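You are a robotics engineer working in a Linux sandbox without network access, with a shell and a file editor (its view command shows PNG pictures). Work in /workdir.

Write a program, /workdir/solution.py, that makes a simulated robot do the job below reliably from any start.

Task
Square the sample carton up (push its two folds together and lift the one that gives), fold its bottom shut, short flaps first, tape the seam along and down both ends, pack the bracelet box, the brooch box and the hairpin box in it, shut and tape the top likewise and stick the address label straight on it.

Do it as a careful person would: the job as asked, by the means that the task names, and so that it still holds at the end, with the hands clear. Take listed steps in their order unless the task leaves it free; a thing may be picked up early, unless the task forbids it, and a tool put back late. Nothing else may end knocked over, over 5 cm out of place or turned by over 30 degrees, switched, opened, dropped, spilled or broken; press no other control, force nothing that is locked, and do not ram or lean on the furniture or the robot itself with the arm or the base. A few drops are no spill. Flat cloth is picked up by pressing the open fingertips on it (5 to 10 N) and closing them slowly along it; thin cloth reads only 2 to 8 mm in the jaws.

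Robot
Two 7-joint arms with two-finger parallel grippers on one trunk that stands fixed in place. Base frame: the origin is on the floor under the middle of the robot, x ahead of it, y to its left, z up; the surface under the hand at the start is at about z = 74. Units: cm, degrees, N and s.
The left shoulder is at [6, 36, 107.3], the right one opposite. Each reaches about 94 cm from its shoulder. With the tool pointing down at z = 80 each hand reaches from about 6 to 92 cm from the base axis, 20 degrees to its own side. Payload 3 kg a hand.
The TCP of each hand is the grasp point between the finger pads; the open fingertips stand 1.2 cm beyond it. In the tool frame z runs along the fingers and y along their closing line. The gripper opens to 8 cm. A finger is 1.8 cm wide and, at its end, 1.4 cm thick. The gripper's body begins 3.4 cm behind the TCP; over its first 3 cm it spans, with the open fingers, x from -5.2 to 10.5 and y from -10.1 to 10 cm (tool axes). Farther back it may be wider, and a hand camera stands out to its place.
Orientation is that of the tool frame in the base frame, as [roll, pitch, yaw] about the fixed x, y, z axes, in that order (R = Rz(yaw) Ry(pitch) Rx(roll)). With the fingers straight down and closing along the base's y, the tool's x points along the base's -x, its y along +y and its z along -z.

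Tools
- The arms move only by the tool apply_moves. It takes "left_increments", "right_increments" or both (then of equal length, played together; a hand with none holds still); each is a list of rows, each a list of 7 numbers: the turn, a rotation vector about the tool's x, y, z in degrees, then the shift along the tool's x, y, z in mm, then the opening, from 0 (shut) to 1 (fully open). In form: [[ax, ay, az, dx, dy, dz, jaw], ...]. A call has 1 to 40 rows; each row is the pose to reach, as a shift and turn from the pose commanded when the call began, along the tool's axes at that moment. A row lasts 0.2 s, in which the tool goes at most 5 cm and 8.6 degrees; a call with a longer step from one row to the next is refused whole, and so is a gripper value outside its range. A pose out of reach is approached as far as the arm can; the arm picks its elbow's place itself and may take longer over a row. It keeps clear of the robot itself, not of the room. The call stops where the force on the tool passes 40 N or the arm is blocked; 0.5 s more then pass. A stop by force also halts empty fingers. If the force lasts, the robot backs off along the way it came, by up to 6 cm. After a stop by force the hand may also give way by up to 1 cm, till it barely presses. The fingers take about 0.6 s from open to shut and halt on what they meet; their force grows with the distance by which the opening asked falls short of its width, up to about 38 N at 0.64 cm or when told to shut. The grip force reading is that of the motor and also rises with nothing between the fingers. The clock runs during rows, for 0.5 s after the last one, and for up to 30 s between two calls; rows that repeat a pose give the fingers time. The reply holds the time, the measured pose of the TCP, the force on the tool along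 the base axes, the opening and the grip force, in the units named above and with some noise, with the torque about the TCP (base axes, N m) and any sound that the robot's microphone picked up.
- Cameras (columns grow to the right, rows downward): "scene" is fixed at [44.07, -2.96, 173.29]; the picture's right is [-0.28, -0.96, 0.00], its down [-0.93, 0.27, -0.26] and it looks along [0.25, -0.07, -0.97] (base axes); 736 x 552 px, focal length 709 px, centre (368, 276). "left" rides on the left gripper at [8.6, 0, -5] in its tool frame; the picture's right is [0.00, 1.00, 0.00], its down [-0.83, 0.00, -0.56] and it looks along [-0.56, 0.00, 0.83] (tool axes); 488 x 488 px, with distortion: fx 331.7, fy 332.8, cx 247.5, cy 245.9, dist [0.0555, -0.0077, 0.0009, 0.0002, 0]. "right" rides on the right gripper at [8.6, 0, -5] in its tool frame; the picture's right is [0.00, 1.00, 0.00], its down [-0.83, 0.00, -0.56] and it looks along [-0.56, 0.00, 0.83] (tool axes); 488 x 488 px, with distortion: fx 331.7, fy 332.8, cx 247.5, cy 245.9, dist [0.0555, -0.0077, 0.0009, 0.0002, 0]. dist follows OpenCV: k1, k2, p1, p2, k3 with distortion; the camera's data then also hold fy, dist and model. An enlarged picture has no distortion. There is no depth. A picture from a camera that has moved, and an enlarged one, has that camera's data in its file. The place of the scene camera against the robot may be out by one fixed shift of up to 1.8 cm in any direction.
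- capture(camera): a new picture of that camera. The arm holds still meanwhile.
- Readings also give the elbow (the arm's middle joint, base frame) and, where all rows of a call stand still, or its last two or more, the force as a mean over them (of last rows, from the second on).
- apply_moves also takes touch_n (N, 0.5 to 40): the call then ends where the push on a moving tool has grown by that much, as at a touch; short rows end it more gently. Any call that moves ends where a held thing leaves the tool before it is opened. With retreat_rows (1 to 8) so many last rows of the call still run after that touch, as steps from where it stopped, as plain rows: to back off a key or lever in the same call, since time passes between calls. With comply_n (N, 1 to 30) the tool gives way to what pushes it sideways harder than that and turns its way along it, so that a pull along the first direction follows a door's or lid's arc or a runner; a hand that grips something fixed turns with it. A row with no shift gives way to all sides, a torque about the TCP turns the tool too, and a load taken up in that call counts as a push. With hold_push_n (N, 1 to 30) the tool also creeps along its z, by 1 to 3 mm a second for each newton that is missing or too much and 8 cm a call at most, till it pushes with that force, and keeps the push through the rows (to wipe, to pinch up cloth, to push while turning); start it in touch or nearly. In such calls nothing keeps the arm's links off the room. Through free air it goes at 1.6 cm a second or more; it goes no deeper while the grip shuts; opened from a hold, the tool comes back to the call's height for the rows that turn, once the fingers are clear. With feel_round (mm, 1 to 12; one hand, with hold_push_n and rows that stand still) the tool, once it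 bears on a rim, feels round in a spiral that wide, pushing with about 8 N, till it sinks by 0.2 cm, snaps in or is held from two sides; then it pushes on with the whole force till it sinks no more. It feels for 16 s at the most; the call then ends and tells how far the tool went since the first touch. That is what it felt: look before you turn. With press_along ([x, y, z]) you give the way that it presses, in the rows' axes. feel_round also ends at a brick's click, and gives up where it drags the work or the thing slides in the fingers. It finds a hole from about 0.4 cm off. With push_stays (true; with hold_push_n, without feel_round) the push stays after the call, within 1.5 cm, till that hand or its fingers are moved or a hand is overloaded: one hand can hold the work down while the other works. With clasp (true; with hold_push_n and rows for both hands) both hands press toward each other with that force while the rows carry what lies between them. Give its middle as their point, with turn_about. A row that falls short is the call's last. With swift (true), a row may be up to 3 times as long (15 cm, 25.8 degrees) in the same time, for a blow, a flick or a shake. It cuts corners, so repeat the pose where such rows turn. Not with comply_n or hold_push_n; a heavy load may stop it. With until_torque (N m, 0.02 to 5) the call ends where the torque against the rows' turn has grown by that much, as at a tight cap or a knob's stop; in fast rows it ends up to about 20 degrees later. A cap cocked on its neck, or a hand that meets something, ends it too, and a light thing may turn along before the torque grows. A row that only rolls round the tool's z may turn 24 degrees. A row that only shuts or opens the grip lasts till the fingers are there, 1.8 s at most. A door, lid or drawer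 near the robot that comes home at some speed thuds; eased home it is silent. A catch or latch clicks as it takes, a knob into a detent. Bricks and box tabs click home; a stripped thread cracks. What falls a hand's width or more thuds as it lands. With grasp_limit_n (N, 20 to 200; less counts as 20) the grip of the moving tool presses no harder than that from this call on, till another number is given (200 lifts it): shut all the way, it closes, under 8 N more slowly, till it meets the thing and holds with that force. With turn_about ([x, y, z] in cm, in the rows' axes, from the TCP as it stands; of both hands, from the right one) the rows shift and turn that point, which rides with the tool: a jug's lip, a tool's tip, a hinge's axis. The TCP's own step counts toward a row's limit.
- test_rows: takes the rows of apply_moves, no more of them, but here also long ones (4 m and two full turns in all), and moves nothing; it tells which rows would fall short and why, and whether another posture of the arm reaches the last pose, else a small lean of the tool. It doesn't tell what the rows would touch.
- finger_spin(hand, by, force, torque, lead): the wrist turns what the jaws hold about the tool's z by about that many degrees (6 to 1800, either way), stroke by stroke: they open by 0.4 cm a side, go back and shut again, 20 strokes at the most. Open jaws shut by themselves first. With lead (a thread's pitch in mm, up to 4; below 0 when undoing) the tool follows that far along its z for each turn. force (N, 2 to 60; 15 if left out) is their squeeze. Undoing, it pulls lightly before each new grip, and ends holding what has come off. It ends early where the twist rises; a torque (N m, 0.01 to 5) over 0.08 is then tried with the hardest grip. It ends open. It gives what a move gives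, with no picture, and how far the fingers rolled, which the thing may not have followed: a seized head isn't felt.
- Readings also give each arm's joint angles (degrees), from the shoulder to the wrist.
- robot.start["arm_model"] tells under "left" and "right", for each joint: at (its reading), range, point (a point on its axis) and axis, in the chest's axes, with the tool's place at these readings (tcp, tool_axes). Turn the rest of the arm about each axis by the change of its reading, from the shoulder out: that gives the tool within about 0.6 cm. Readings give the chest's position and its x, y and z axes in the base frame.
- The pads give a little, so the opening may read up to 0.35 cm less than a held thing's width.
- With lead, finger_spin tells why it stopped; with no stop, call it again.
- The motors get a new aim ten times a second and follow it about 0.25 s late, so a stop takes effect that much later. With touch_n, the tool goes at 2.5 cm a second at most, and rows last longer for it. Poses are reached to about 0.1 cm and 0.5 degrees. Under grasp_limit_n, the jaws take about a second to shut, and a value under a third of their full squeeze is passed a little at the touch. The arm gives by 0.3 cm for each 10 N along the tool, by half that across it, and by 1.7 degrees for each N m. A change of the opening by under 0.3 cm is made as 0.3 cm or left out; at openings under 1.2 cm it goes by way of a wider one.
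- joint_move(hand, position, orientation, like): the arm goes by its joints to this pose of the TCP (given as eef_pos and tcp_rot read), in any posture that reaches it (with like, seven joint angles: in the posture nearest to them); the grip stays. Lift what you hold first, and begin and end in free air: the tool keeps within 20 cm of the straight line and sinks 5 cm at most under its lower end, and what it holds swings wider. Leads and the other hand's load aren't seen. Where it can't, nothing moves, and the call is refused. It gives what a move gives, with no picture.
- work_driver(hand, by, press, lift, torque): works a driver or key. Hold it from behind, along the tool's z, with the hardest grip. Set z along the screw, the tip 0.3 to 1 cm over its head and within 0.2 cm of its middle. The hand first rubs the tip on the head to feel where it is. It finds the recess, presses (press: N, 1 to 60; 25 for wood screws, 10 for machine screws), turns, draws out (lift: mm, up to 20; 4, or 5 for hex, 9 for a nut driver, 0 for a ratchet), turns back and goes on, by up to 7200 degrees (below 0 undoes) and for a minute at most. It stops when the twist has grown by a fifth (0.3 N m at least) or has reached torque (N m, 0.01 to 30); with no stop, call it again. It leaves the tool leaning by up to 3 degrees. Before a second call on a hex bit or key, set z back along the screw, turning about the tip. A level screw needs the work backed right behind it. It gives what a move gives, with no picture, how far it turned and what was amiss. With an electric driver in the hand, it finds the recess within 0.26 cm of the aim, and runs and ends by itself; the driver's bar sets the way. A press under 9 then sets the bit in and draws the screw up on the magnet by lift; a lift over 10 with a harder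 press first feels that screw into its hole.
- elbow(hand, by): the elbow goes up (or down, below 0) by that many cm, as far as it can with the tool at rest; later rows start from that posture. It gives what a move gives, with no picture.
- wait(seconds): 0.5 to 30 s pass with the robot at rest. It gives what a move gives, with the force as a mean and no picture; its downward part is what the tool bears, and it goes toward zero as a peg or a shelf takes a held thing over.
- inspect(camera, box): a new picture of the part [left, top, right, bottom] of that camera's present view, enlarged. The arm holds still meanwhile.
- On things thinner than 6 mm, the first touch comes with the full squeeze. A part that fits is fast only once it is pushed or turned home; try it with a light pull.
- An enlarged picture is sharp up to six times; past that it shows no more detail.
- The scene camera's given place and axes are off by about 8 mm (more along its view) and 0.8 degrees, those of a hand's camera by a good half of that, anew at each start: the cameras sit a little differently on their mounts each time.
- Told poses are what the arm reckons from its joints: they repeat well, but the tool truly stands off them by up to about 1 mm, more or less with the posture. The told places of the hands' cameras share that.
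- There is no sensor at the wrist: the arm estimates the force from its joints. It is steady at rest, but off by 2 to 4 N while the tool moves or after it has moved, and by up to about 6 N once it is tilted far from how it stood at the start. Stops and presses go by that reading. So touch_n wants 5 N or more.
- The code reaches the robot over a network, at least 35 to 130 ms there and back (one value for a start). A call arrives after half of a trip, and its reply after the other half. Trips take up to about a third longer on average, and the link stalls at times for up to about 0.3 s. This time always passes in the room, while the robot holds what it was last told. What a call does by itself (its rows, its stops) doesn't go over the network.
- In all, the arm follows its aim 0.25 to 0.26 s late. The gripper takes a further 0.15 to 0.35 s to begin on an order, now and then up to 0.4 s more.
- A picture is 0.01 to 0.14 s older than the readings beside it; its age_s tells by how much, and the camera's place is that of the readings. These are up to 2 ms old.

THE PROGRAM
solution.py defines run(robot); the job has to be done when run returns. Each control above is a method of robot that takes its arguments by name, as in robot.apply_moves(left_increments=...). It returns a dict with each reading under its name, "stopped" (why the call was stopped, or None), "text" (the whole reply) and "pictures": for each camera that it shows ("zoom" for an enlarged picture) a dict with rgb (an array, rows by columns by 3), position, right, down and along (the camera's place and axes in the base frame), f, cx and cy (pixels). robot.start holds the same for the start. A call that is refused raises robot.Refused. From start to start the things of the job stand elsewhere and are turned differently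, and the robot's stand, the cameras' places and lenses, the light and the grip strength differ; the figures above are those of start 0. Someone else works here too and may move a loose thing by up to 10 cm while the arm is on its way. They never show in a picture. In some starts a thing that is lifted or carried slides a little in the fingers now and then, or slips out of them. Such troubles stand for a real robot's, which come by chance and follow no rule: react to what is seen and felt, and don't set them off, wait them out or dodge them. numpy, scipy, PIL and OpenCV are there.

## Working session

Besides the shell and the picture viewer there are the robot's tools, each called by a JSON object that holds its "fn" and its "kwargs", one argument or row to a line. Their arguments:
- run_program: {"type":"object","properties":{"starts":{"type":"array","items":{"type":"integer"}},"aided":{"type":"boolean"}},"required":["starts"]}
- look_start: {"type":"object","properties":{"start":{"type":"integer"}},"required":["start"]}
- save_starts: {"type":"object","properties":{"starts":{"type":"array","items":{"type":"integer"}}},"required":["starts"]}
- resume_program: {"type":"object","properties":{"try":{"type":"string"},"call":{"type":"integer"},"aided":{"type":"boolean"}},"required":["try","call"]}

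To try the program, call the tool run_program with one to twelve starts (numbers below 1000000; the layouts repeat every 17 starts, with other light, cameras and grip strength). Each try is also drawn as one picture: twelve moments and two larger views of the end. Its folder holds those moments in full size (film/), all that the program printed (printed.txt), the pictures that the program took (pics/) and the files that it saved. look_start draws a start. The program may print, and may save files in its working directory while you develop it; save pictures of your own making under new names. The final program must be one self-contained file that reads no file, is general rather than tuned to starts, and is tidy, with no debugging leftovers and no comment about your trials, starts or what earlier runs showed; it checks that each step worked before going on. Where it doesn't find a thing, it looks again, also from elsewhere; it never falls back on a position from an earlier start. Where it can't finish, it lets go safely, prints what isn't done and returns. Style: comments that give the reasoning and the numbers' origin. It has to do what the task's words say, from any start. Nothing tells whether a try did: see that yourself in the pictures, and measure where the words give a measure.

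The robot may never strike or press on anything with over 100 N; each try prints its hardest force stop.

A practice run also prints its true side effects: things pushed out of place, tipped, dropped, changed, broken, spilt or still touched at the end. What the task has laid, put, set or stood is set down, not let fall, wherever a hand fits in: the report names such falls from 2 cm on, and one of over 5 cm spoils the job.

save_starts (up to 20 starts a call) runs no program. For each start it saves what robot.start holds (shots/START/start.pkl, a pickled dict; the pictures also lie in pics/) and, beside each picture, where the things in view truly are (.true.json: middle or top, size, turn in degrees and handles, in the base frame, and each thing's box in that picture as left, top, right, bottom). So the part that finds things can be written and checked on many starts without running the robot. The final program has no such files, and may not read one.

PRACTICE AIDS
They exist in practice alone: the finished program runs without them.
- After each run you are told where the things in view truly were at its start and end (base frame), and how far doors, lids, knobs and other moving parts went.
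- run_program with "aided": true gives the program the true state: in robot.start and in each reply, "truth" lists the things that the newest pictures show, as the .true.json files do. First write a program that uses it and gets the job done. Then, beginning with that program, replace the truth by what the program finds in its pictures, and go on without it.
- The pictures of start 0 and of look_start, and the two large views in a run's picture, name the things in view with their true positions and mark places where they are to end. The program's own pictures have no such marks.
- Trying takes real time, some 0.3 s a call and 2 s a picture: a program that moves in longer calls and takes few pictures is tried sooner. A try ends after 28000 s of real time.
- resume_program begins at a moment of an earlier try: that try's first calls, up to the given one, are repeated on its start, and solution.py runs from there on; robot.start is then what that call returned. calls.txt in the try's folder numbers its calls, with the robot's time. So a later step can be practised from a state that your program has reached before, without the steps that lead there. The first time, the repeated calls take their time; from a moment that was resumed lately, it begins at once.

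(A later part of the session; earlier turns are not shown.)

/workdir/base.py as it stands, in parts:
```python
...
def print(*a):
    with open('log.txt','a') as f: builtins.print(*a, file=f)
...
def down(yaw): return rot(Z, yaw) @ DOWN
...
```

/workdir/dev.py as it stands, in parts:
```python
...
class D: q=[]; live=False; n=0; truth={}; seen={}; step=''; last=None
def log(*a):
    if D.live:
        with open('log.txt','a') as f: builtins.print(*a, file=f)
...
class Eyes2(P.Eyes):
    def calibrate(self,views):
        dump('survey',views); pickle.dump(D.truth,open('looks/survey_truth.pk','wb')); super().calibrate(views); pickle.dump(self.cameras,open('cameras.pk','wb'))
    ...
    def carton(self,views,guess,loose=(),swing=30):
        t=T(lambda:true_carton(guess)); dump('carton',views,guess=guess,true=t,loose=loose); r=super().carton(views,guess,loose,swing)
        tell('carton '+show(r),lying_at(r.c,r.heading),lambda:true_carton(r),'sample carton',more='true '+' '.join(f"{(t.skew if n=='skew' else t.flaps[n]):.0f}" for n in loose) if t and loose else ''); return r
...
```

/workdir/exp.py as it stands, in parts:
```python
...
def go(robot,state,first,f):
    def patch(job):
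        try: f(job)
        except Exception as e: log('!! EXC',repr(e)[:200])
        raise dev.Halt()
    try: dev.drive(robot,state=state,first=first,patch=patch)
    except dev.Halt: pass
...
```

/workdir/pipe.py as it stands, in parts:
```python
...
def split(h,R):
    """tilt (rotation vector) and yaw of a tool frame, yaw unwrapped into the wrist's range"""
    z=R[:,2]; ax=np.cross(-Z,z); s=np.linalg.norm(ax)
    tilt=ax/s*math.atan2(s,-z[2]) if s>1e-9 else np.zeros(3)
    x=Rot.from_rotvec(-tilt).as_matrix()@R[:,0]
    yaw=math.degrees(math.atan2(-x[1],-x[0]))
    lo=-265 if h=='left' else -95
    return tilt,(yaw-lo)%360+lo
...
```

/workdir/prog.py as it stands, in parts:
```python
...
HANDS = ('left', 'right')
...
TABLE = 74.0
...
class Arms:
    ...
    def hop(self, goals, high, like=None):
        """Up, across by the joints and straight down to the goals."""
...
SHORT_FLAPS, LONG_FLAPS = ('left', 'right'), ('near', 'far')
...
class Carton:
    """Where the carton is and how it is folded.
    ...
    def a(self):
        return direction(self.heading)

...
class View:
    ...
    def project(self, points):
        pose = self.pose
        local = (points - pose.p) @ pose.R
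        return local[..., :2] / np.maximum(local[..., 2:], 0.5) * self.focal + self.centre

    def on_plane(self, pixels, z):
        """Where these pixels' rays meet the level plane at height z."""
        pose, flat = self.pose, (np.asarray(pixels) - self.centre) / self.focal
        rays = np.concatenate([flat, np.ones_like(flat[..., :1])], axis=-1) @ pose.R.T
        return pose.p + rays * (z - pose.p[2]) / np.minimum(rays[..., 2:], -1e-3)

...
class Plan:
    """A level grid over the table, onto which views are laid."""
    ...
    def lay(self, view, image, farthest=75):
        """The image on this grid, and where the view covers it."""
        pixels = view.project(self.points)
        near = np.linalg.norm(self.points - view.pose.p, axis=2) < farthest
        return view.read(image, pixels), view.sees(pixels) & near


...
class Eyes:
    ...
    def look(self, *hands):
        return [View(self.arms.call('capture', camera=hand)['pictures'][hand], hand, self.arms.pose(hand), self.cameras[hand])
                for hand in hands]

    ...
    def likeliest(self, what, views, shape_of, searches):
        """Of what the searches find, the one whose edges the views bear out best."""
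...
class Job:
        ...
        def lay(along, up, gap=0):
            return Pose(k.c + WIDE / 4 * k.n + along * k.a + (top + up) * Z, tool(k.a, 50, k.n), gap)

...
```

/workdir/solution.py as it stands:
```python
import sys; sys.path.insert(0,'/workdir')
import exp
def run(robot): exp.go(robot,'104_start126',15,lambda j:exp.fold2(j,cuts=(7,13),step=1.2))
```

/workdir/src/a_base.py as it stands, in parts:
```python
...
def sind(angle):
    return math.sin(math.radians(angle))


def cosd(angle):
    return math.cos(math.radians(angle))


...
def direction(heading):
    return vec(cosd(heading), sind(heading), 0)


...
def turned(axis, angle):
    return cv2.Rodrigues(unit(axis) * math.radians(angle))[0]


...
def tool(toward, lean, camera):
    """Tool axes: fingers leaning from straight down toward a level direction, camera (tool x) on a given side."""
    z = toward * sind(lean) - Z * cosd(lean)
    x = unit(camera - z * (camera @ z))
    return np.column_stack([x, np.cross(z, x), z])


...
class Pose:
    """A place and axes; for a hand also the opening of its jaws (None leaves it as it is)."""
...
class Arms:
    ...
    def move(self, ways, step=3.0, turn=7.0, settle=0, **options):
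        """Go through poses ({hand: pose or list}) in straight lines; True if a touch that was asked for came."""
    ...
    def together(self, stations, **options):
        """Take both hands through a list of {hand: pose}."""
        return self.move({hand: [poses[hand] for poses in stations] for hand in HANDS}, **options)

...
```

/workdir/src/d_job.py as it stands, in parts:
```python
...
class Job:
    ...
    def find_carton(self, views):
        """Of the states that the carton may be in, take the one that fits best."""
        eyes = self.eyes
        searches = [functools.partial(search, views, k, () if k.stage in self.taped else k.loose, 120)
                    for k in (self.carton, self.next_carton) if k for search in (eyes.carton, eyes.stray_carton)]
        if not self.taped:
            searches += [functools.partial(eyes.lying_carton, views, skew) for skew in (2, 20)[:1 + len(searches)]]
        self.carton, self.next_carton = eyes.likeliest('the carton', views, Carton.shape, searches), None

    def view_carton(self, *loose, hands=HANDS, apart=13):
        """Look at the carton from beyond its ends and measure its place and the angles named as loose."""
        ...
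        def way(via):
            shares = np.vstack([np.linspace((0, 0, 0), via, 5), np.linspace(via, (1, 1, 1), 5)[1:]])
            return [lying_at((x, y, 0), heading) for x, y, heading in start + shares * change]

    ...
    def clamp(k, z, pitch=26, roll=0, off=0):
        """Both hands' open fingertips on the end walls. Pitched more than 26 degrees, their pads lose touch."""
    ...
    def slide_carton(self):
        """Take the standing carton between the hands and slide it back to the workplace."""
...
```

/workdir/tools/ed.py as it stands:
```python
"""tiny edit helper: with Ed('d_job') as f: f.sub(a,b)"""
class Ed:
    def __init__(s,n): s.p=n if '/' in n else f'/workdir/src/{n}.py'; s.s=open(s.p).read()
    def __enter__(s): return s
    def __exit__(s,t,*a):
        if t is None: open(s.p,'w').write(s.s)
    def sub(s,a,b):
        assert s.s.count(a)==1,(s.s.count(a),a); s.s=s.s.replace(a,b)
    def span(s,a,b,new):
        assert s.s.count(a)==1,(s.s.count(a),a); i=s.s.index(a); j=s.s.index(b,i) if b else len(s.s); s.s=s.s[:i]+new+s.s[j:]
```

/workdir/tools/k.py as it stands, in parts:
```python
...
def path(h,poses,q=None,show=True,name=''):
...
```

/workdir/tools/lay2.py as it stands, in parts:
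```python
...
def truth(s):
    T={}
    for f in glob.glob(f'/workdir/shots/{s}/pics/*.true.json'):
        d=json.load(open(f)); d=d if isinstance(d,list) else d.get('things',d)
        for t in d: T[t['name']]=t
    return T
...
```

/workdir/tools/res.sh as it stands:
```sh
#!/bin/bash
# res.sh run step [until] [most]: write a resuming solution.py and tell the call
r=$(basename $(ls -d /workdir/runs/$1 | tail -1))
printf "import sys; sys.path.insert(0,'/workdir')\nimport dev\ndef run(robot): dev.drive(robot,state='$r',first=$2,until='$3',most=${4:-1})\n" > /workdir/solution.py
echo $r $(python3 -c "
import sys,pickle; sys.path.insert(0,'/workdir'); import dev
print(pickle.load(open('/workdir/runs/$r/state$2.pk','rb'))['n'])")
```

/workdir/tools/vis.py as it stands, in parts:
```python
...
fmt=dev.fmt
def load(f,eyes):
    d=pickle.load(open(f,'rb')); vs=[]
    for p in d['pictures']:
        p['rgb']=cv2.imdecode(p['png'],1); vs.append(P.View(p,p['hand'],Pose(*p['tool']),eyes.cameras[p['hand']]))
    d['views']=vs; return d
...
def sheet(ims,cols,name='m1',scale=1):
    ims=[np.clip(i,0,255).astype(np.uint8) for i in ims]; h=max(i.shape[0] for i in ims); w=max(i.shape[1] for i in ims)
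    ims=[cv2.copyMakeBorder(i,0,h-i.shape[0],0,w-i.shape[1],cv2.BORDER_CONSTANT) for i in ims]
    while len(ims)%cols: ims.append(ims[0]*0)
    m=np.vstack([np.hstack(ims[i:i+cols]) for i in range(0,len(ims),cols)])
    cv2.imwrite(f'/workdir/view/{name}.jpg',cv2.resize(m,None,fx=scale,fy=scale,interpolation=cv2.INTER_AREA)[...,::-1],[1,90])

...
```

```bash
cd /workdir; sed -n '407,418p;438,444p;468,473p' runs/104_start126/log.txt | cut -c1-250;  awk '/STEP 14 /,/STEP 15 /' runs/104_start126/log.txt | cut -c1-200
```

```text
STEP 16 crease_short_flaps call 352
#353 j L[49.8 -1.8 103.8] F[-0 -2 2] w8.0 q[41 4 -1 121 4 48 55] el138 
#354 j R[62.1 -23.8 103.8] F[0 -0 -0] w8.0 q[-1 8 12 114 7 62 -34] el137 
#355 a L[49.8 -1.8 89.8] F[-2 -1 1] w8.0 R[62.1 -23.8 89.8] F[-0 0 0] w8.0 
#356 a L[49.9 -1.9 83.2] F[-7 5 35] w8.0 R[62.0 -23.7 81.8] F[-0 1 3] w8.0 
!! SETBACK #356 the left hand fell short of its pose crease_short_flaps:1565 follow:1559
#357 a L[49.9 -1.9 83.2] F[-7 4 34] w8.0 
#358 a L[49.5 -1.3 85.5] F[-1 -1 1] w8.0 
#359 a L[49.9 -2.3 108.4] F[-1 0 2] w8.0 
#360 a R[62.1 -23.8 81.7] F[-0 1 4] w8.0 
#361 a R[62.3 -24.3 85.6] F[0 -0 0] w8.0 
#362 a R[62.4 -24.4 109.8] F[1 0 1] w8.0 
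STEP 17 crease_short_flaps call 387
#388 j L[49.9 -2.5 103.8] F[1 -2 1] w8.0 q[43 5 -2 120 4 48 56] el138 
#389 j R[62.5 -24.4 103.8] F[0 -1 1] w8.0 q[-2 9 12 112 6 62 -34] el137 
#390 a L[49.9 -2.6 89.8] F[0 -1 2] w8.0 R[62.5 -24.3 89.8] F[2 0 1] w8.0 
#391 a L[50.1 -2.7 83.2] F[-8 4 33] w7.9 R[62.5 -24.3 81.7] F[-0 0 3] w8.0 
!! SETBACK #391 the left hand fell short of its pose crease_short_flaps:1565 follow:1559
#392 a L[50.1 -2.7 83.2] F[-8 4 33] w7.9 
STEP 18 crease_short_flaps call 421
#422 j L[50.1 -3.3 103.8] F[-3 -2 2] w8.0 q[40 6 2 119 3 48 58] el138 
#423 j R[63.0 -25.0 103.8] F[2 -0 1] w8.0 q[3 9 6 112 7 62 -37] el137 
#424 a L[50.3 -3.3 89.7] F[0 0 0] w8.0 R[63.1 -25.0 89.8] F[-0 0 1] w8.0 
#425 a L[50.4 -3.4 83.2] F[-5 6 31] w7.9 R[63.1 -24.9 81.7] F[-0 1 4] w8.0 
!! SETBACK #425 the left hand fell short of its pose crease_short_flaps:1565 follow:1559
STEP 14 crease_short_flaps call 302
#303 a L[55.2 -15.0 103.8] F[-2 -2 1] w5.5 
#304 j L[45.5 -0.1 103.8] F[-1 -2 2] w5.5 q[38 -4 4 130 4 46 57] el139 
#305 j R[62.9 -31.1 103.8] F[1 -0 0] w8.0 q[-5 8 8 113 7 63 -41] el137 
#306 a L[45.5 -0.1 88.0] F[-1 -1 3] w8.0 R[62.9 -31.1 87.9] F[-1 -0 2] w8.0 
#307 a L[47.9 -4.5 85.8] F[-3 5 4] w7.9 R[60.5 -26.8 85.9] F[4 -5 4] w7.9 
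#308 a L[48.1 -4.8 81.9] F[2 -2 6] w8.0 R[60.3 -26.5 81.8] F[-0 1 6] w8.0 
#309 a L[48.7 -5.9 81.7] F[2 -6 4] w2.7 R[59.6 -25.2 81.4] F[-2 4 -1] w2.7 
#310 a L[48.7 -5.9 81.7] F[2 -6 4] w2.7 R[59.6 -25.2 81.4] F[-2 4 -1] w2.7 
#311 w L[48.7 -5.9 81.7] F[1 -6 4] w2.7 R[59.6 -25.2 81.4] F[-2 3 -1] w2.7 
#312 a L[48.0 -4.6 81.6] F[1 -2 3] w8.0 R[60.3 -26.6 81.5] F[-1 3 2] w8.0 
#313 a L[48.0 -4.5 89.8] F[1 -2 2] w8.0 R[60.4 -26.7 89.8] F[0 -1 -0] w8.0 
#314 a L[48.0 -4.6 104.0] F[1 -0 2] w8.0 R[60.4 -26.8 103.9] F[1 -1 1] w8.0 
#315 j R[60.5 -26.9 104.0] F[1 0 2] w8.0 q[-5 3 14 120 -1 58 -109] el139 
#316 j L[47.8 -4.2 104.0] F[-1 -2 3] w8.0 q[38 7 6 114 -1 59 -16] el138 
   carton upr [54.2 -15.3] h-60.8 sk93 l93 r96 n-75 f-73 err[0.1 0.0] 0.2 e0.49 c0.00 true 93 97
STEP 15 tape_seam call 318
```

```bash
cd /workdir; PYTHONPATH=tools python3 - <<'EOF'
from ed import Ed
with Ed('d_job') as f:
    f.sub('''        self.carton, self.next_carton = eyes.likeliest('the carton', views, Carton.shape, searches), None
''','''        k = self.carton = eyes.likeliest('the carton', views, Carton.shape, searches)
        self.next_carton = None
        if all(side in k.loose and k.flaps[side] > 91 for side in SHORT_FLAPS):
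            self.creased.add(k.stage)
''')
EOF
head -30 runs/104_start123/log.txt | grep -v "^#[0-9]* [aj] " | cut -c1-200; ls runs/104_start123/looks | head -5
cat > /tmp/t.py <<'EOF'
import sys; sys.path.insert(0,'/workdir/tools')
from vis import *
import glob
for f in sorted(glob.glob('runs/10[034]*/looks/*_survey.pkl')):
    e=P.Eyes(None); d=load(f,e); vs=d['views']
    orig=e.grain_matches; got=[]
    def gm(v,r): m=orig(v,r); got.append(m); return m
    e.grain_matches=gm
    try: e.calibrate(vs); o='ok'
    except Snag as s: o=str(s)
    m=got[-1]
    print(f.split('/')[1],f.split('/')[-1][:4],o,[(sum(len(h) for a,h,b,t in got[0] if hand in(a.hand,b.hand)),sum(len(h) for a,h,b,t in m if hand in(a.hand,b.hand)),int(sum((np.linalg.norm(a.on_plane(h,TABLE)-b.on_plane(t,TABLE),axis=1)<.25).sum() for a,h,b,t in m if hand in (a.hand,b.hand))),fmt(e.cameras[hand].wood,2)) for hand in HANDS],flush=True)
EOF
python3 /tmp/t.py
```

```text
!! SETBACK #14 the left camera could not be calibrated on the table take_stock:1094 calibrate:832
   true gun [60.0 -55.0 76.9] [0 0 13] 
   gun [60.1 -55.0] [0 0 14] err[0.1 -0.0] 0.8 e0.62 c0.39 
   gun [60.0 -55.0 76.9] [0 0 14] err[0.0 -0.0] 0.8 e0.63 c0.41 s3791
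   label [78.5 17.5] -8 err[0.0 -0.1] -0.0 e0.71 c0.77 
   carton lyi [66.5 -21.7] h-93.0 sk2  err[0.2 0.4] -0.0 e0.38 c0.23 
   bracelet [68.1 6.8] 60 err[-0.1 0.1] 0.4 e0.62 c0.73 
0014_survey.pkl
0041_stock.pkl
0041_survey.pkl
0046_box.pkl
0048_box.pkl
100_start102 0014 ok [(163, 156, 156, '[0.16 -0.22]'), (170, 171, 171, '[0.14 -0.21]')]
100_start105 0013 ok [(217, 223, 223, '[0.19 -0.29]'), (200, 182, 182, '[0.18 -0.27]')]
100_start106 0014 ok [(190, 197, 195, '[0.15 -0.23]'), (184, 189, 182, '[0.15 -0.24]')]
100_start109 0014 ok [(305, 291, 291, '[0.14 -0.28]'), (124, 96, 96, '[0.16 -0.28]')]
100_start111 0013 ok [(207, 187, 185, '[0.14 -0.21]'), (147, 137, 137, '[0.20 -0.27]')]
100_start112 0013 ok [(150, 160, 153, '[0.17 -0.23]'), (87, 83, 82, '[0.16 -0.24]')]
100_start114 0013 ok [(211, 213, 213, '[0.17 -0.26]'), (167, 143, 143, '[0.17 -0.27]')]
100_start115 0013 ok [(275, 261, 256, '[0.13 -0.27]'), (234, 243, 238, '[0.18 -0.30]')]
103_start131 0013 ok [(207, 204, 199, '[0.12 -0.24]'), (157, 155, 154, '[0.15 -0.24]')]
103_start132 0014 ok [(268, 259, 259, '[0.19 -0.30]'), (220, 204, 195, '[0.18 -0.28]')]
104_start119 0013 ok [(161, 170, 170, '[0.17 -0.25]'), (156, 158, 155, '[0.17 -0.26]')]
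104_start120 0013 ok [(224, 226, 222, '[0.21 -0.31]'), (89, 97, 95, '[0.20 -0.32]')]
104_start121 0014 ok [(252, 226, 226, '[0.14 -0.28]'), (244, 231, 231, '[0.10 -0.26]')]
104_start122 0013 ok [(239, 212, 212, '[0.12 -0.21]'), (199, 189, 189, '[0.07 -0.19]')]
104_start123 0014 the left camera could not be calibrated on the table [(20, 17, 17, '[0.03 -0.15]'), (192, 198, 193, '[0.15 -0.24]')]
104_start123 0041 ok [(401, 398, 394, '[0.10 -0.17]'), (665, 710, 685, '[0.15 -0.22]')]
104_start124 0014 ok [(197, 186, 186, '[0.11 -0.21]'), (156, 159, 155, '[0.20 -0.27]')]
104_start125 0013 ok [(179, 174, 174, '[0.18 -0.26]'), (139, 151, 151, '[0.14 -0.21]')]
104_start126 0013 ok [(294, 279, 279, '[0.10 -0.22]'), (125, 146, 146, '[0.12 -0.23]')]
104_start127 0014 ok [(191, 185, 183, '[0.18 -0.23]'), (153, 142, 142, '[0.09 -0.19]')]
104_start128 0013 ok [(200, 194, 191, '[0.15 -0.22]'), (290, 279, 277, '[0.12 -0.21]')]
104_start129 0013 ok [(288, 311, 311, '[0.14 -0.26]'), (81, 82, 82, '[0.12 -0.25]')]
104_start130 0013 ok [(225, 212, 211, '[0.14 -0.24]'), (212, 224, 223, '[0.12 -0.24]')]
```

```bash
cd /workdir; cat > /tmp/t.py <<'EOF'
import sys; sys.path.insert(0,'/workdir/tools')
from vis import *
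e=P.Eyes(None); d=load('runs/104_start123/looks/0014_survey.pkl',e); vs=d['views']
plan = Plan(TABLE, 2, (42, -75), (78, 18)); ims=[]; pl=[]
for v in vs:
    sh,seen=plan.lay(v,cv2.blur(v.shades,(15,15))); im=v.rgb.copy()
    for p in v.project(plan.points[seen]): cv2.circle(im,tuple(p.astype(int).tolist()),1,(0,255,255),-1)
    t=sh[seen][:,1:]; g=np.full((488,488,3),255.,np.float32)
    for x in np.arange(-.2,.5,.1): cv2.line(g,(int((x+.2)*700),0),(int((x+.2)*700),488),(200,200,200)); 
    for y in np.arange(-.6,.1,.1): cv2.line(g,(0,int((y+.6)*700)),(488,int((y+.6)*700)),(200,200,200))
    for a,b in t: cv2.circle(g,(int((a+.2)*700),int((b+.6)*700)),2,(255,0,0),-1)
    if v.hand=='left': ims.append(im); pl.append(g)
sheet(ims+pl,3,scale=.8)
EOF
python3 /tmp/t.py
```

```text
(no output)
```

View /workdir/view/m1.jpg

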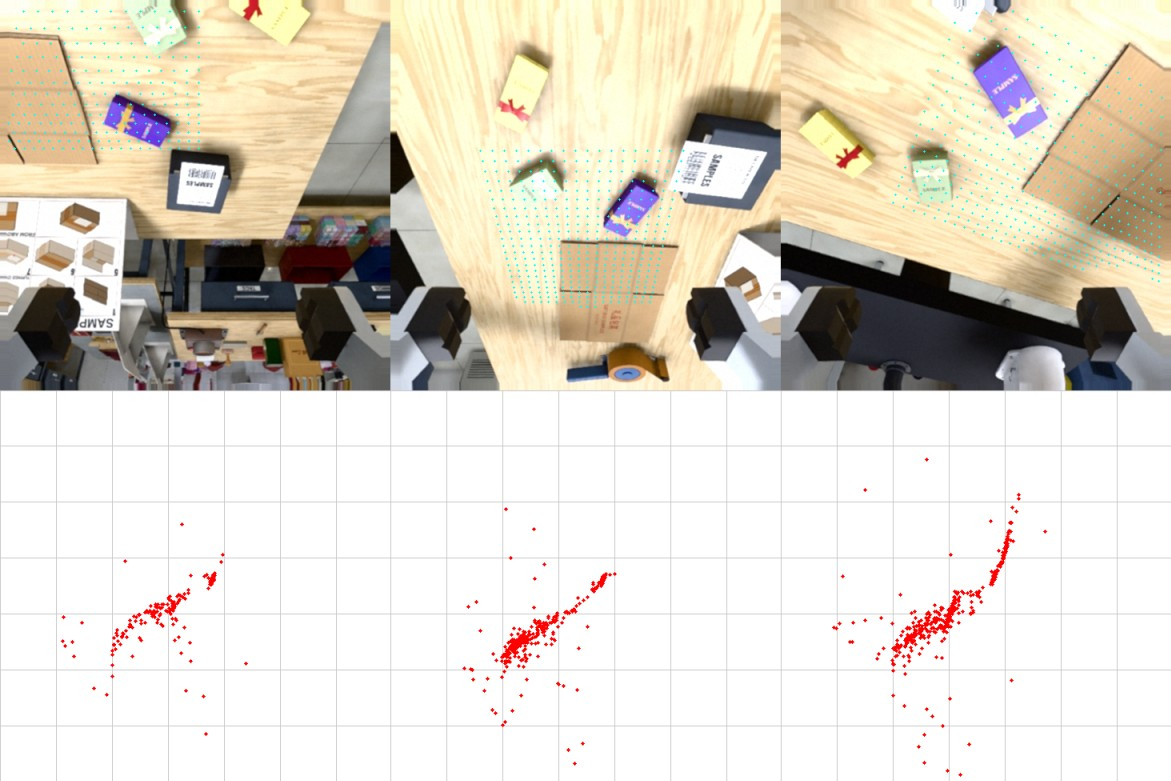

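```bash
cd /workdir; tools/res.sh 104_start123 11 pack:2 2; python3 -c "import dev"
```

```text
104_start123 304
```

{"fn": "resume_program", "kwargs": {
  "try": "104_start123",
  "call": 304,
  "aided": true
}}

```text
start 123: the program ran to its end; ended at 946 s after 104 calls; force stops 0; side effects: none; picture: runs/108_start123/film.png
truly, at the start (base frame, cm): sample carton middle [66.5, -14.0, 74.2], turned -93.0 degrees; bracelet box middle [68.0, 6.8, 75.6], turned 150.0 degrees; sample carton inside top [62.3, -13.8, 81.8], turned -93.0 degrees; brooch box middle [51.8, 11.8, 75.8], turned -61.0 degrees; hairpin box middle [51.0, 26.4, 75.5], turned 151.0 degrees; address label middle [78.5, 17.6, 81.5], turned -98.0 degrees; sample carton back bottom flap middle [57.1, -28.5, 75.1], turned to 0.0 degrees (shut 90.0, open 0.0); sample carton back wall middle [65.7, -29.0, 75.1], turned to 178.0 degrees (shut 90.0, open 0.0); sample carton front bottom flap middle [57.9, -13.5, 74.2], turned to 0.0 degrees (shut 90.0, open 0.0); sample carton back top flap middle [74.3, -29.5, 75.1], turned to 0.0 degrees (shut 90.0, open 0.0); sample carton left bottom flap middle [58.5, -10.1, 74.8], turned to 0.0 degrees (shut 90.0, open 0.0); sample carton left wall middle [66.7, -10.5, 74.8], turned to 2.0 degrees (shut 90.0, open 0.0); sample carton front top flap middle [75.2, -14.5, 74.2], turned to 0.0 degrees (shut 90.0, open 0.0); sample carton left top flap middle [75.0, -11.0, 74.8], turned to 0.0 degrees (shut 90.0, open 0.0); label feeder middle [81.0, 17.2, 77.7], turned -98.0 degrees; blue tape gun middle [68.7, -51.2, 76.9], turned 13.0 degrees
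truly, at the end (base frame, cm): sample carton middle [57.2, -9.2, 79.0], turned -63.0 degrees; bracelet box middle [39.9, 36.0, 75.6], turned 90.0 degrees; sample carton inside top [50.4, -12.7, 74.8], turned -63.0 degrees; brooch box middle [48.8, -14.6, 76.8], turned -137.0 degrees; hairpin box middle [51.0, 26.4, 75.5], turned 151.0 degrees; address label middle [78.5, 17.6, 81.5], turned -98.0 degrees; sample carton right top flap middle [55.6, -22.9, 87.2], turned to 1.4 degrees (shut 90.0, open 0.0); sample carton back top flap middle [40.6, -18.5, 84.7], turned to -75.9 degrees (shut 90.0, open 0.0); sample carton left top flap middle [45.5, -3.1, 87.2], turned to 1.4 degrees (shut 90.0, open 0.0); sample carton front top flap middle [60.5, -7.6, 84.8], turned to -74.3 degrees (shut 90.0, open 0.0); sample carton back wall middle [43.9, -16.8, 79.0], turned to 92.6 degrees (shut 90.0, open 0.0); sample carton right wall middle [55.6, -23.0, 79.0], turned to 87.4 degrees (shut 90.0, open 0.0); sample carton left wall middle [45.4, -3.1, 79.0], turned to 87.4 degrees (shut 90.0, open 0.0); sample carton right bottom flap middle [53.8, -19.7, 75.0], turned to 95.9 degrees (shut 90.0, open 0.0); sample carton back bottom flap middle [47.3, -15.1, 74.2], turned to 90.4 degrees (shut 90.0, open 0.0); sample carton front bottom flap middle [53.8, -11.0, 74.2], turned to 90.2 degrees (shut 90.0, open 0.0)
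truly, parts that move: sample carton back bottom flap turns from 90 (shut) to 0 (open) degrees: 0 at the start, -7.4 to 90.6 on the way, 90.4 at the end; sample carton back wall turns from 90 (shut) to 0 (open) degrees: 178 at the start, 72.5 to 178 on the way, 92.6 at the end; sample carton front bottom flap turns from 90 (shut) to 0 (open) degrees: 0 at the start, -0.3 to 90.4 on the way, 90.2 at the end; sample carton back top flap turns from 90 (shut) to 0 (open) degrees: 0 at the start, -145.6 to 2 on the way, -75.9 at the end; sample carton left bottom flap turns from 90 (shut) to 0 (open) degrees: 0 at the start, 0 to 144.9 on the way, 91.6 at the end; sample carton left wall turns from 90 (shut) to 0 (open) degrees: 2 at the start, 2 to 107.5 on the way, 87.4 at the end; sample carton front top flap turns from 90 (shut) to 0 (open) degrees: 0 at the start, -142.6 to 1.9 on the way, -74.3 at the end; sample carton left top flap turns from 90 (shut) to 0 (open) degrees: 0 at the start, -0.9 to 6.9 on the way, 1.4 at the end
```

```bash
cd /workdir; cat runs/108_start123/log.txt | cut -c1-170 | head -50
```

```text
STEP 11 slide_carton call 304
#305 j L[45.4 -1.2 107.3] F[2 -2 -0] w8.0 q[35 -1 8 119 0 62 -16] el139 
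#306 j R[58.5 -23.7 107.3] F[-0 -2 -1] w8.0 q[-2 -2 16 120 1 61 -107] el139 
   carton upr [52.0 -12.4] h-59.8 sk93 l0 r2 n-21 f-20 err[0.0 0.0] 0.2 e0.40 c0.00 
#309 j L[43.3 2.6 106.0] F[-0 -5 -1] w8.0 q[40 -16 2 147 131 21 40] el140 
#310 j R[60.7 -27.4 106.0] F[2 1 3] w8.0 q[4 25 -15 95 51 109 42] el133 
#311 a L[43.2 2.6 81.6] F[-0 -1 0] w8.0 R[60.7 -27.4 81.7] F[3 -1 3] w8.0 
#312 a L[45.5 -1.4 81.5] F[-8 5 1] w8.0 R[58.5 -23.5 81.7] F[7 -8 2] w8.0 
#313 a L[48.6 0.6 81.5] F[-5 5 1] w8.0 R[61.4 -21.6 81.6] F[5 -8 3] w8.0 
#314 a L[47.3 2.8 81.6] F[-1 -5 -0] w8.0 R[62.7 -23.7 81.6] F[2 1 3] w8.0 
#315 a L[47.4 2.7 107.4] F[0 -2 1] w8.0 R[62.7 -23.8 107.3] F[2 -1 2] w8.0 
#316 j R[61.5 -21.7 107.2] F[-1 -1 -2] w8.0 q[12 4 2 113 -0 63 -106] el138 
#317 j L[48.5 0.8 107.3] F[2 -1 1] w8.0 q[33 1 6 118 -0 62 -20] el139 
   carton upr [51.5 -12.6] h-62.8 sk93 l0 r2 n-21 f-20 err[0.1 0.1] 0.2 e0.41 c0.00 
STEP 12 slide_carton call 319
#320 j R[57.4 -24.1 107.3] F[1 -0 -1] w8.0 q[11 -3 2 122 0 61 -104] el139 
#321 j L[45.5 -1.0 107.3] F[3 -2 1] w8.0 q[35 -1 8 119 0 62 -20] el139 
   carton upr [51.5 -12.6] h-62.9 sk93 l0 r2 n-21 f-20 err[0.0 0.1] 0.1 e0.39 c0.00 
#324 j L[43.6 2.9 106.0] F[-2 -5 -0] w8.0 q[42 -17 -1 148 124 24 44] el140 
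#325 j R[59.4 -28.0 106.0] F[2 0 2] w8.0 q[13 23 -26 100 54 108 41] el134 
#326 a L[43.6 2.9 81.6] F[-2 -3 0] w8.0 R[59.4 -28.0 81.7] F[1 0 4] w8.0 
#327 a L[45.7 -1.2 81.5] F[-5 6 -1] w8.0 R[57.4 -24.0 81.7] F[6 -9 2] w8.0 
#328 a L[48.6 0.5 81.5] F[-6 6 3] w8.0 R[61.4 -21.6 81.7] F[6 -8 1] w8.0 
#329 a L[47.4 2.8 81.6] F[-1 -3 0] w8.0 R[62.6 -23.8 81.7] F[2 3 2] w8.0 
#330 a L[47.4 2.8 107.3] F[-2 -5 -0] w8.0 R[62.7 -23.8 107.2] F[3 0 1] w8.0 
#331 j R[61.5 -21.7 107.3] F[0 -1 -2] w8.0 q[18 4 -4 113 0 63 -106] el138 
#332 j L[48.5 0.8 107.3] F[-0 -1 1] w8.0 q[36 1 3 118 0 62 -20] el139 
   carton upr [51.3 -12.6] h-62.8 sk93 l0 r2 n-21 f-20 err[0.0 -0.1] 0.2 e0.41 c0.00 
STEP 13 slide_carton call 334
#335 j R[57.2 -24.2 107.3] F[0 0 -1] w8.0 q[17 -4 -4 123 -0 61 -104] el139 
#336 j L[45.3 -1.1 107.3] F[0 0 -1] w8.0 q[38 -1 5 120 0 61 -19] el139 
   carton upr [51.3 -12.6] h-62.8 sk93 l0 r2 n-21 f-20 err[0.0 -0.0] 0.2 e0.39 c0.00 
#339 j R[59.2 -28.0 106.0] F[2 0 3] w8.0 q[13 22 -26 101 54 108 41] el134 
#340 j L[43.4 2.8 106.0] F[-1 -2 1] w8.0 q[43 -17 -2 148 124 23 43] el140 
#341 a L[43.4 2.8 81.6] F[-1 -3 2] w8.0 R[59.2 -28.0 81.6] F[3 0 3] w8.0 
#342 a L[45.5 -1.2 81.5] F[-4 6 1] w8.0 R[57.1 -24.1 81.7] F[6 -8 2] w8.0 
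#343 a L[48.6 0.5 81.5] F[-5 6 -1] w8.0 R[61.4 -21.6 81.7] F[6 -8 2] w8.0 
#344 a L[47.3 2.8 81.6] F[-1 -2 -0] w8.0 R[62.7 -23.8 81.6] F[3 2 2] w8.0 
#345 a L[47.3 2.8 107.4] F[-2 -3 -0] w8.0 R[62.7 -23.8 107.2] F[2 1 1] w8.0 
#346 j R[61.6 -21.7 107.3] F[0 -1 -1] w8.0 q[18 4 -3 113 0 63 -106] el138 
#347 j L[48.5 0.8 107.3] F[1 -1 1] w8.0 q[36 1 4 117 0 62 -20] el139 
   carton upr [51.0 -12.9] h-63.0 sk93 l0 r2 n-21 f-20 err[0.1 -0.0] -0.0 e0.40 c0.00 
STEP 14 slide_carton call 349
#350 j R[56.9 -24.4 107.3] F[1 0 -1] w8.0 q[17 -4 -4 124 -0 61 -104] el139 
#351 j L[45.1 -1.3 107.2] F[-0 -2 -0] w8.0 q[38 -1 6 120 0 62 -20] el139 
   carton upr [51.0 -12.9] h-63.0 sk93 l0 r2 n-21 f-20 err[0.1 -0.0] 0.0 e0.39 c0.00 
#354 j R[58.9 -28.3 106.0] F[1 2 1] w8.0 q[14 22 -28 101 54 109 40] el134 
#355 j L[43.1 2.6 106.0] F[-1 -2 -1] w8.0 q[43 -17 -1 148 125 23 43] el140 
#356 a L[43.1 2.6 81.6] F[-2 -3 1] w8.0 R[58.9 -28.3 81.7] F[2 0 4] w8.0 
#357 a L[45.3 -1.4 81.5] F[-7 5 -0] w8.0 R[56.8 -24.3 81.6] F[6 -8 2] w8.0 
```

```bash
cd /workdir; cat >> exp.py <<'EOF'
def slides(job):
    arms=job.arms
    def where():
        job.carton=job.eyes.carton(job.eyes.look('left','right'),job.carton); 
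    for pitch,d in ((20,3),(14,-3),(8,3)):
        job.view_carton(); k=job.carton; z=k.rim-1.8
        k=replace(k,heading=k.heading+k.skew-90)
        arms.hop(job.clamp(k,z+2,26,off=4),106,job.CLAMPING)
        arms.move(job.clamp(k,z,pitch,off=2))
        arms.move(job.clamp(k,z,pitch),step=0.5,settle=2)
        g=replace(k,c=k.c+d*k.n)
        arms.move(job.clamp(g,z,pitch),step=0.5,settle=2)
        log('pitch',pitch,'asked',fmt(g.c),D.truth['sample carton']['centre'],D.seen['sample carton'])
        arms.move(job.clamp(g,z,pitch,off=3),step=0.7)
        arms.move(job.clamp(g,z+3,26,off=4))
    job.view_carton()
EOF
cat > solution.py <<'EOF'
import sys; sys.path.insert(0,'/workdir')
import exp
def run(robot): exp.go(robot,'104_start123',11,exp.slides)
EOF
```

```text
(no output)
```

{"fn": "resume_program", "kwargs": {
  "try": "104_start123",
  "call": 304,
  "aided": true
}}

```text
start 123: the program ran to its end; ended at 817 s after 43 calls; force stops 0; side effects: none; picture: runs/109_start123/film.png
truly, at the start (base frame, cm): sample carton middle [66.5, -14.0, 74.2], turned -93.0 degrees; bracelet box middle [68.0, 6.8, 75.6], turned 150.0 degrees; sample carton inside top [62.3, -13.8, 81.8], turned -93.0 degrees; brooch box middle [51.8, 11.8, 75.8], turned -61.0 degrees; hairpin box middle [51.0, 26.4, 75.5], turned 151.0 degrees; address label middle [78.5, 17.6, 81.5], turned -98.0 degrees; sample carton back bottom flap middle [57.1, -28.5, 75.1], turned to 0.0 degrees (shut 90.0, open 0.0); sample carton back wall middle [65.7, -29.0, 75.1], turned to 178.0 degrees (shut 90.0, open 0.0); sample carton front bottom flap middle [57.9, -13.5, 74.2], turned to 0.0 degrees (shut 90.0, open 0.0); sample carton back top flap middle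 [74.3, -29.5, 75.1], turned to 0.0 degrees (shut 90.0, open 0.0); sample carton left bottom flap middle [58.5, -10.1, 74.8], turned to 0.0 degrees (shut 90.0, open 0.0); sample carton left wall middle [66.7, -10.5, 74.8], turned to 2.0 degrees (shut 90.0, open 0.0); sample carton front top flap middle [75.2, -14.5, 74.2], turned to 0.0 degrees (shut 90.0, open 0.0); sample carton left top flap middle [75.0, -11.0, 74.8], turned to 0.0 degrees (shut 90.0, open 0.0); label feeder middle [81.0, 17.2, 77.7], turned -98.0 degrees; blue tape gun middle [68.7, -51.2, 76.9], turned 13.0 degrees
truly, at the end (base frame, cm): sample carton middle [58.3, -8.5, 79.0], turned -60.0 degrees; bracelet box middle [39.9, 36.0, 75.6], turned 90.0 degrees; sample carton inside top [51.7, -12.4, 74.8], turned -60.0 degrees; brooch box middle [68.0, 38.0, 75.8], turned -90.0 degrees; hairpin box middle [51.0, 26.4, 75.5], turned 151.0 degrees; address label middle [78.5, 17.6, 81.5], turned -98.0 degrees; sample carton left top flap middle [46.3, -3.1, 87.2], turned to 1.5 degrees (shut 90.0, open 0.0); sample carton right top flap middle [57.4, -22.2, 87.2], turned to 1.4 degrees (shut 90.0, open 0.0); sample carton back top flap middle [44.3, -17.4, 87.4], turned to -18.3 degrees (shut 90.0, open 0.0); sample carton front top flap middle [59.4, -7.9, 87.4], turned to -19.0 degrees (shut 90.0, open 0.0); sample carton left wall middle [46.2, -3.0, 79.0], turned to 87.4 degrees (shut 90.0, open 0.0); sample carton right wall middle [57.5, -22.3, 79.0], turned to 87.4 degrees (shut 90.0, open 0.0); sample carton back wall middle [45.4, -16.8, 79.0], turned to 92.6 degrees (shut 90.0, open 0.0); sample carton right bottom flap middle [55.4, -19.1, 75.0], turned to 97.2 degrees (shut 90.0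, open 0.0); sample carton left bottom flap middle [48.3, -6.2, 74.7], turned to 91.8 degrees (shut 90.0, open 0.0); sample carton back bottom flap middle [48.7, -14.9, 74.2], turned to 90.5 degrees (shut 90.0, open 0.0)
truly, parts that move: sample carton back bottom flap turns from 90 (shut) to 0 (open) degrees: 0 at the start, 0 to 90.5 on the way, 90.5 at the end; sample carton back wall turns from 90 (shut) to 0 (open) degrees: 178 at the start, 92.6 to 178 on the way, 92.6 at the end; sample carton front bottom flap turns from 90 (shut) to 0 (open) degrees: 0 at the start, 0 to 90.3 on the way, 90.3 at the end; sample carton back top flap turns from 90 (shut) to 0 (open) degrees: 0 at the start, -18.4 to 0 on the way, -18.3 at the end; sample carton left bottom flap turns from 90 (shut) to 0 (open) degrees: 0 at the start, 0 to 91.9 on the way, 91.8 at the end; sample carton left wall turns from 90 (shut) to 0 (open) degrees: 2 at the start, 2 to 87.4 on the way, 87.4 at the end; sample carton front top flap turns from 90 (shut) to 0 (open) degrees: 0 at the start, -19 to 0 on the way, -19 at the end; sample carton left top flap turns from 90 (shut) to 0 (open) degrees: 0 at the start, 0 to 1.5 on the way, 1.5 at the end
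```

```bash
cd /workdir; grep -v "^#[0-9]* j" runs/109_start123/log.txt | cut -c1-150 | head -50; awk '/STEP .* spread/,/STEP .* pack/' runs/108_start123/log.txt | cut -c1-150
```

```text
   carton upr [52.0 -12.4] h-59.8 sk93 l0 r2 n-21 f-20 err[0.0 0.0] 0.2 e0.39 c0.00 
#311 a L[43.1 1.3 84.6] F[-0 -1 0] w8.0 q[27 16 11 146 158 46 4] el135 R[60.9 -26.1 84.7] F[3 -1 3] w8.0 
#312 a L[44.2 -0.4 82.4] F[-4 -3 0] w8.0 q[27 23 11 144 159 56 1] el133 R[59.8 -24.4 82.5] F[2 0 4] w8.0 
#313 a L[45.1 -1.7 82.4] F[-6 6 1] w8.0 q[28 25 11 141 160 54 1] el133 R[59.0 -23.2 82.6] F[7 -8 4] w8.0 
#314 a L[47.6 -0.2 82.3] F[-8 4 1] w8.0 R[61.4 -21.5 82.6] F[5 -10 3] w8.0 
pitch 20 asked [54.5 -10.8 0.0] [58.4, -8.4, 79.0] 314
#315 a L[46.1 2.0 82.5] F[-1 -4 -1] w8.0 R[62.9 -23.6 82.5] F[2 1 3] w8.0 
#316 a L[45.6 3.0 85.5] F[-2 -5 1] w8.0 R[63.4 -24.5 85.5] F[2 0 3] w8.0 
#317 a L[45.6 2.9 107.3] F[0 -4 1] w8.0 R[63.4 -24.5 107.3] F[2 -1 2] w8.0 
   carton upr [52.0 -12.6] h-60.2 sk93 l0 r2 n-21 f-20 err[0.0 0.0] -0.2 e0.41 c0.00 
#324 a L[43.2 1.2 84.6] F[-0 -2 1] w8.0 q[27 16 11 146 158 46 5] el135 R[60.8 -26.3 84.6] F[2 -0 3] w8.0 
#325 a L[44.3 -0.6 82.3] F[-2 -3 0] w8.0 q[28 26 8 145 158 66 0] el132 R[59.7 -24.6 82.3] F[2 0 3] w8.0 
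#326 a L[45.1 -1.9 82.3] F[-9 6 4] w8.0 q[29 27 9 142 158 64 0] el132 R[58.9 -23.3 82.4] F[8 -9 3] w8.0 
#327 a L[42.6 -3.5 82.3] F[-6 4 4] w8.0 q[30 27 11 143 163 65 -2] el132 R[56.4 -24.9 82.3] F[8 -7 3] w8.0 
#  moved sample carton [58.4 -8.6 79.0] y-60 (#326) -> [55.9 -10.2 79.0] y-60 t90
pitch 14 asked [49.4 -14.2 0.0] [55.9, -10.2, 79.0] 327
#328 a L[41.2 -1.4 82.3] F[-1 -3 -0] w8.0 q[30 25 11 148 162 67 -2] el133 R[57.6 -27.0 82.3] F[1 1 4] w8.0 
#329 a L[40.6 -0.4 85.6] F[-0 -3 1] w8.0 q[30 14 12 147 163 44 3] el136 R[58.3 -27.9 85.5] F[2 1 1] w8.0 
#330 a L[40.6 -0.4 107.3] F[-0 -4 -1] w8.0 R[58.3 -27.9 107.3] F[2 1 2] w8.0 
   carton upr [49.4 -14.2] h-59.9 sk93 l0 r2 n-21 f-20 err[-0.0 -0.0] 0.1 e0.40 c0.00 
#337 a L[40.5 -0.5 84.5] F[-0 -3 0] w8.0 q[22 16 20 147 164 46 -0] el135 R[58.3 -28.0 84.6] F[3 -0 3] w8.0 
#338 a L[41.7 -2.4 82.2] F[-1 -3 -1] w8.0 q[21 30 17 147 160 74 -7] el131 R[57.1 -26.2 82.2] F[3 -1 4] w8.0 
#339 a L[42.5 -3.7 82.1] F[-6 5 3] w8.0 q[22 31 18 144 161 73 -6] el130 R[56.4 -24.9 82.2] F[10 -8 4] w8.0 
#340 a L[45.0 -2.1 82.1] F[-10 4 5] w8.0 q[20 31 16 142 156 72 -4] el130 R[58.8 -23.3 82.2] F[7 -10 4] w8.0 
#  moved sample carton [55.8 -10.2 79.0] y-60 (#339) -> [58.3 -8.6 79.0] y-60 t90
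pitch 8 asked [51.9 -12.6 0.0] [58.3, -8.6, 79.0] 340
#341 a L[43.7 0.1 82.2] F[-0 -3 0] w8.0 R[60.2 -25.3 82.2] F[2 2 4] w8.0 
#342 a L[43.1 1.1 85.5] F[-1 -3 -0] w8.0 q[20 15 18 146 158 44 3] el136 R[60.8 -26.3 85.6] F[2 -1 2] w8.0 
#343 a L[43.1 1.1 107.3] F[-2 -4 1] w8.0 R[60.9 -26.3 107.2] F[1 0 1] w8.0 
   carton upr [51.9 -12.7] h-59.9 sk93 l0 r2 n-21 f-20 err[0.1 0.0] 0.1 e0.40 c0.00 
STEP 16 spread_long_flaps call 379
#380 j R[46.4 -15.2 107.1] F[1 0 -2] w8.0 q[26 -23 1 147 1 41 -0] el140 
#381 j L[55.1 -10.7 107.0] F[-0 -1 -0] w8.0 q[19 33 25 76 10 84 -113] el130 
#382 a L[55.1 -10.7 94.8] F[-0 -3 2] w8.0 R[46.4 -15.2 94.8] F[0 -1 -2] w8.0 
#383 a L[60.6 -7.8 81.8] F[6 1 6] w8.0 R[40.8 -18.1 81.6] F[-4 -3 3] w8.0 
#384 a L[60.6 -7.8 91.9] F[1 -1 1] w8.0 R[40.6 -18.1 91.9] F[-0 0 -2] w8.0 
#385 a L[60.6 -7.9 107.2] F[2 -0 1] w8.0 R[40.6 -18.2 107.3] F[0 -0 -2] w8.0 
#386 j R[56.6 -24.5 107.3] F[-1 0 -1] w8.0 q[17 -5 -4 124 -0 61 -104] el140 
#387 j L[44.7 -1.4 107.3] F[-0 -0 3] w8.0 q[35 -2 9 120 0 62 -19] el139 
   carton upr [50.6 -13.0] h-62.8 sk93 l0 r2 n-73 f-72 err[0.1 0.1] 0.2 e0.44 c0.00 true -76 -74
STEP 17 pack call 389
```

```bash
cd /workdir; PYTHONPATH=tools python3 - <<'EOF'
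from ed import Ed
with Ed('d_job') as f:
    f.span('''    @staticmethod
    def clamp(''','''    def slide_carton(self):''','''    @staticmethod
    def clamp(k, z, roll=0, pitch=14, off=0):
        """Both hands' open fingertips on the end walls. Only the pads grip, and past 14 degrees they lose touch."""
        poses, axis = {}, direction(k.heading + k.skew - 90)
        pitch *= cosd(roll)     # so the wrists are raised, whichever way up the hands are
        for hand, m in (('right', -axis), ('left', axis)):
            # 0.5 cm inside the wall's face gives a clamping force of about 12 N.
            R = tool(m, 90 - pitch, Z)
            p = (0.5 - 11.36 - off - 0.9 * sind(abs(pitch))) * m - TIP * R[:, 2]
            poses[hand] = Pose(k.c + z * Z, turned(axis, roll)) @ Pose(p, R, OPEN)
        return poses

    def take_carton(self, z, roll=0):
        """From these postures the last joints have room for the half turn between camera up and camera down."""
        arms, k = self.arms, self.carton
        arms.hop(self.clamp(k, z + 5, roll, 26, 5), 106,
                 {'right': [9, 46, -8, 94, 56, 88, 32 - roll], 'left': [16, 24, 16, 136, 144, 41, 8 - roll]})
        arms.move(self.clamp(k, z, roll, off=2), step=1.5)
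        arms.move(self.clamp(k, z, roll), step=0.5, settle=2)

    def release_carton(self, k, z):
        self.put_down, self.carton = None, k
        self.arms.together([self.clamp(k, z, off=2.5), self.clamp(k, z + 4, 0, 26, 4)], step=1)
        self.view_carton()

''')
    f.sub('''        z = min(84.5, k.rim - 2.8)
''','''        z = k.rim - 2
''')
    f.sub('''        self.arms.move(self.clamp(way[-1], z, off=3), step=0.7)
        self.carton = way[-1]
        self.view_carton()
''','''        self.release_carton(way[-1], z)
''')
    f.sub('''    # From these postures the last joints have room for half a turn while the hands face each other.
    CLAMPING = {'right': [9, 46, -8, 94, 56, 88, 32], 'left': [16, 24, 16, 136, 144, 41, 8]}
''','')
    f.span('''        held = 84.5 ''','''    # ------------------------------------------------------------ label''','''        held = 84.8         # the cameras, which hang below the hands at first, just clear the table
        stood = TABLE + k.rim + CARD - held
        turned_over = Carton(self.work_place, self.SEAM, 'upright', 180 - k.skew)
        self.take_carton(held, 180)
        self.next_carton, self.put_down = turned_over, functools.partial(self.lower, *HANDS)
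        # Its open flaps swing 13.4 cm from the line between the hands.
        arms.together([self.clamp(k, held + 4, 180), *(self.clamp(turned_over, 91, roll) for roll in range(180, -1, -30)),
                       self.clamp(turned_over, stood + 1.5)], step=2, turn=6)
        arms.move(self.clamp(turned_over, stood - 0.4), step=0.15, touch_n=6)
        self.release_carton(turned_over, arms.aim['right'].p[2] - 0.3)

''')
EOF
grep -n "def turn_over" -A16 src/d_job.py;  tools/res.sh 104_start128 8 spread_long_flaps 0; python3 -c "import dev"
```

```text
854:    def turn_over(self):
855-        """Clamp the end walls between the open hands and roll the carton over about its seam."""
856-        arms, k = self.arms, self.carton
857-        held = 84.8         # the cameras, which hang below the hands at first, just clear the table
858-        stood = TABLE + k.rim + CARD - held
859-        turned_over = Carton(self.work_place, self.SEAM, 'upright', 180 - k.skew)
860-        self.take_carton(held, 180)
861-        self.next_carton, self.put_down = turned_over, functools.partial(self.lower, *HANDS)
862-        # Its open flaps swing 13.4 cm from the line between the hands.
863-        arms.together([self.clamp(k, held + 4, 180), *(self.clamp(turned_over, 91, roll) for roll in range(180, -1, -30)),
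864-                       self.clamp(turned_over, stood + 1.5)], step=2, turn=6)
865-        arms.move(self.clamp(turned_over, stood - 0.4), step=0.15, touch_n=6)
866-        self.release_carton(turned_over, arms.aim['right'].p[2] - 0.3)
867-
868-    # ------------------------------------------------------------ label
869-
870-    def label_grip(self):
104_start128 192
```

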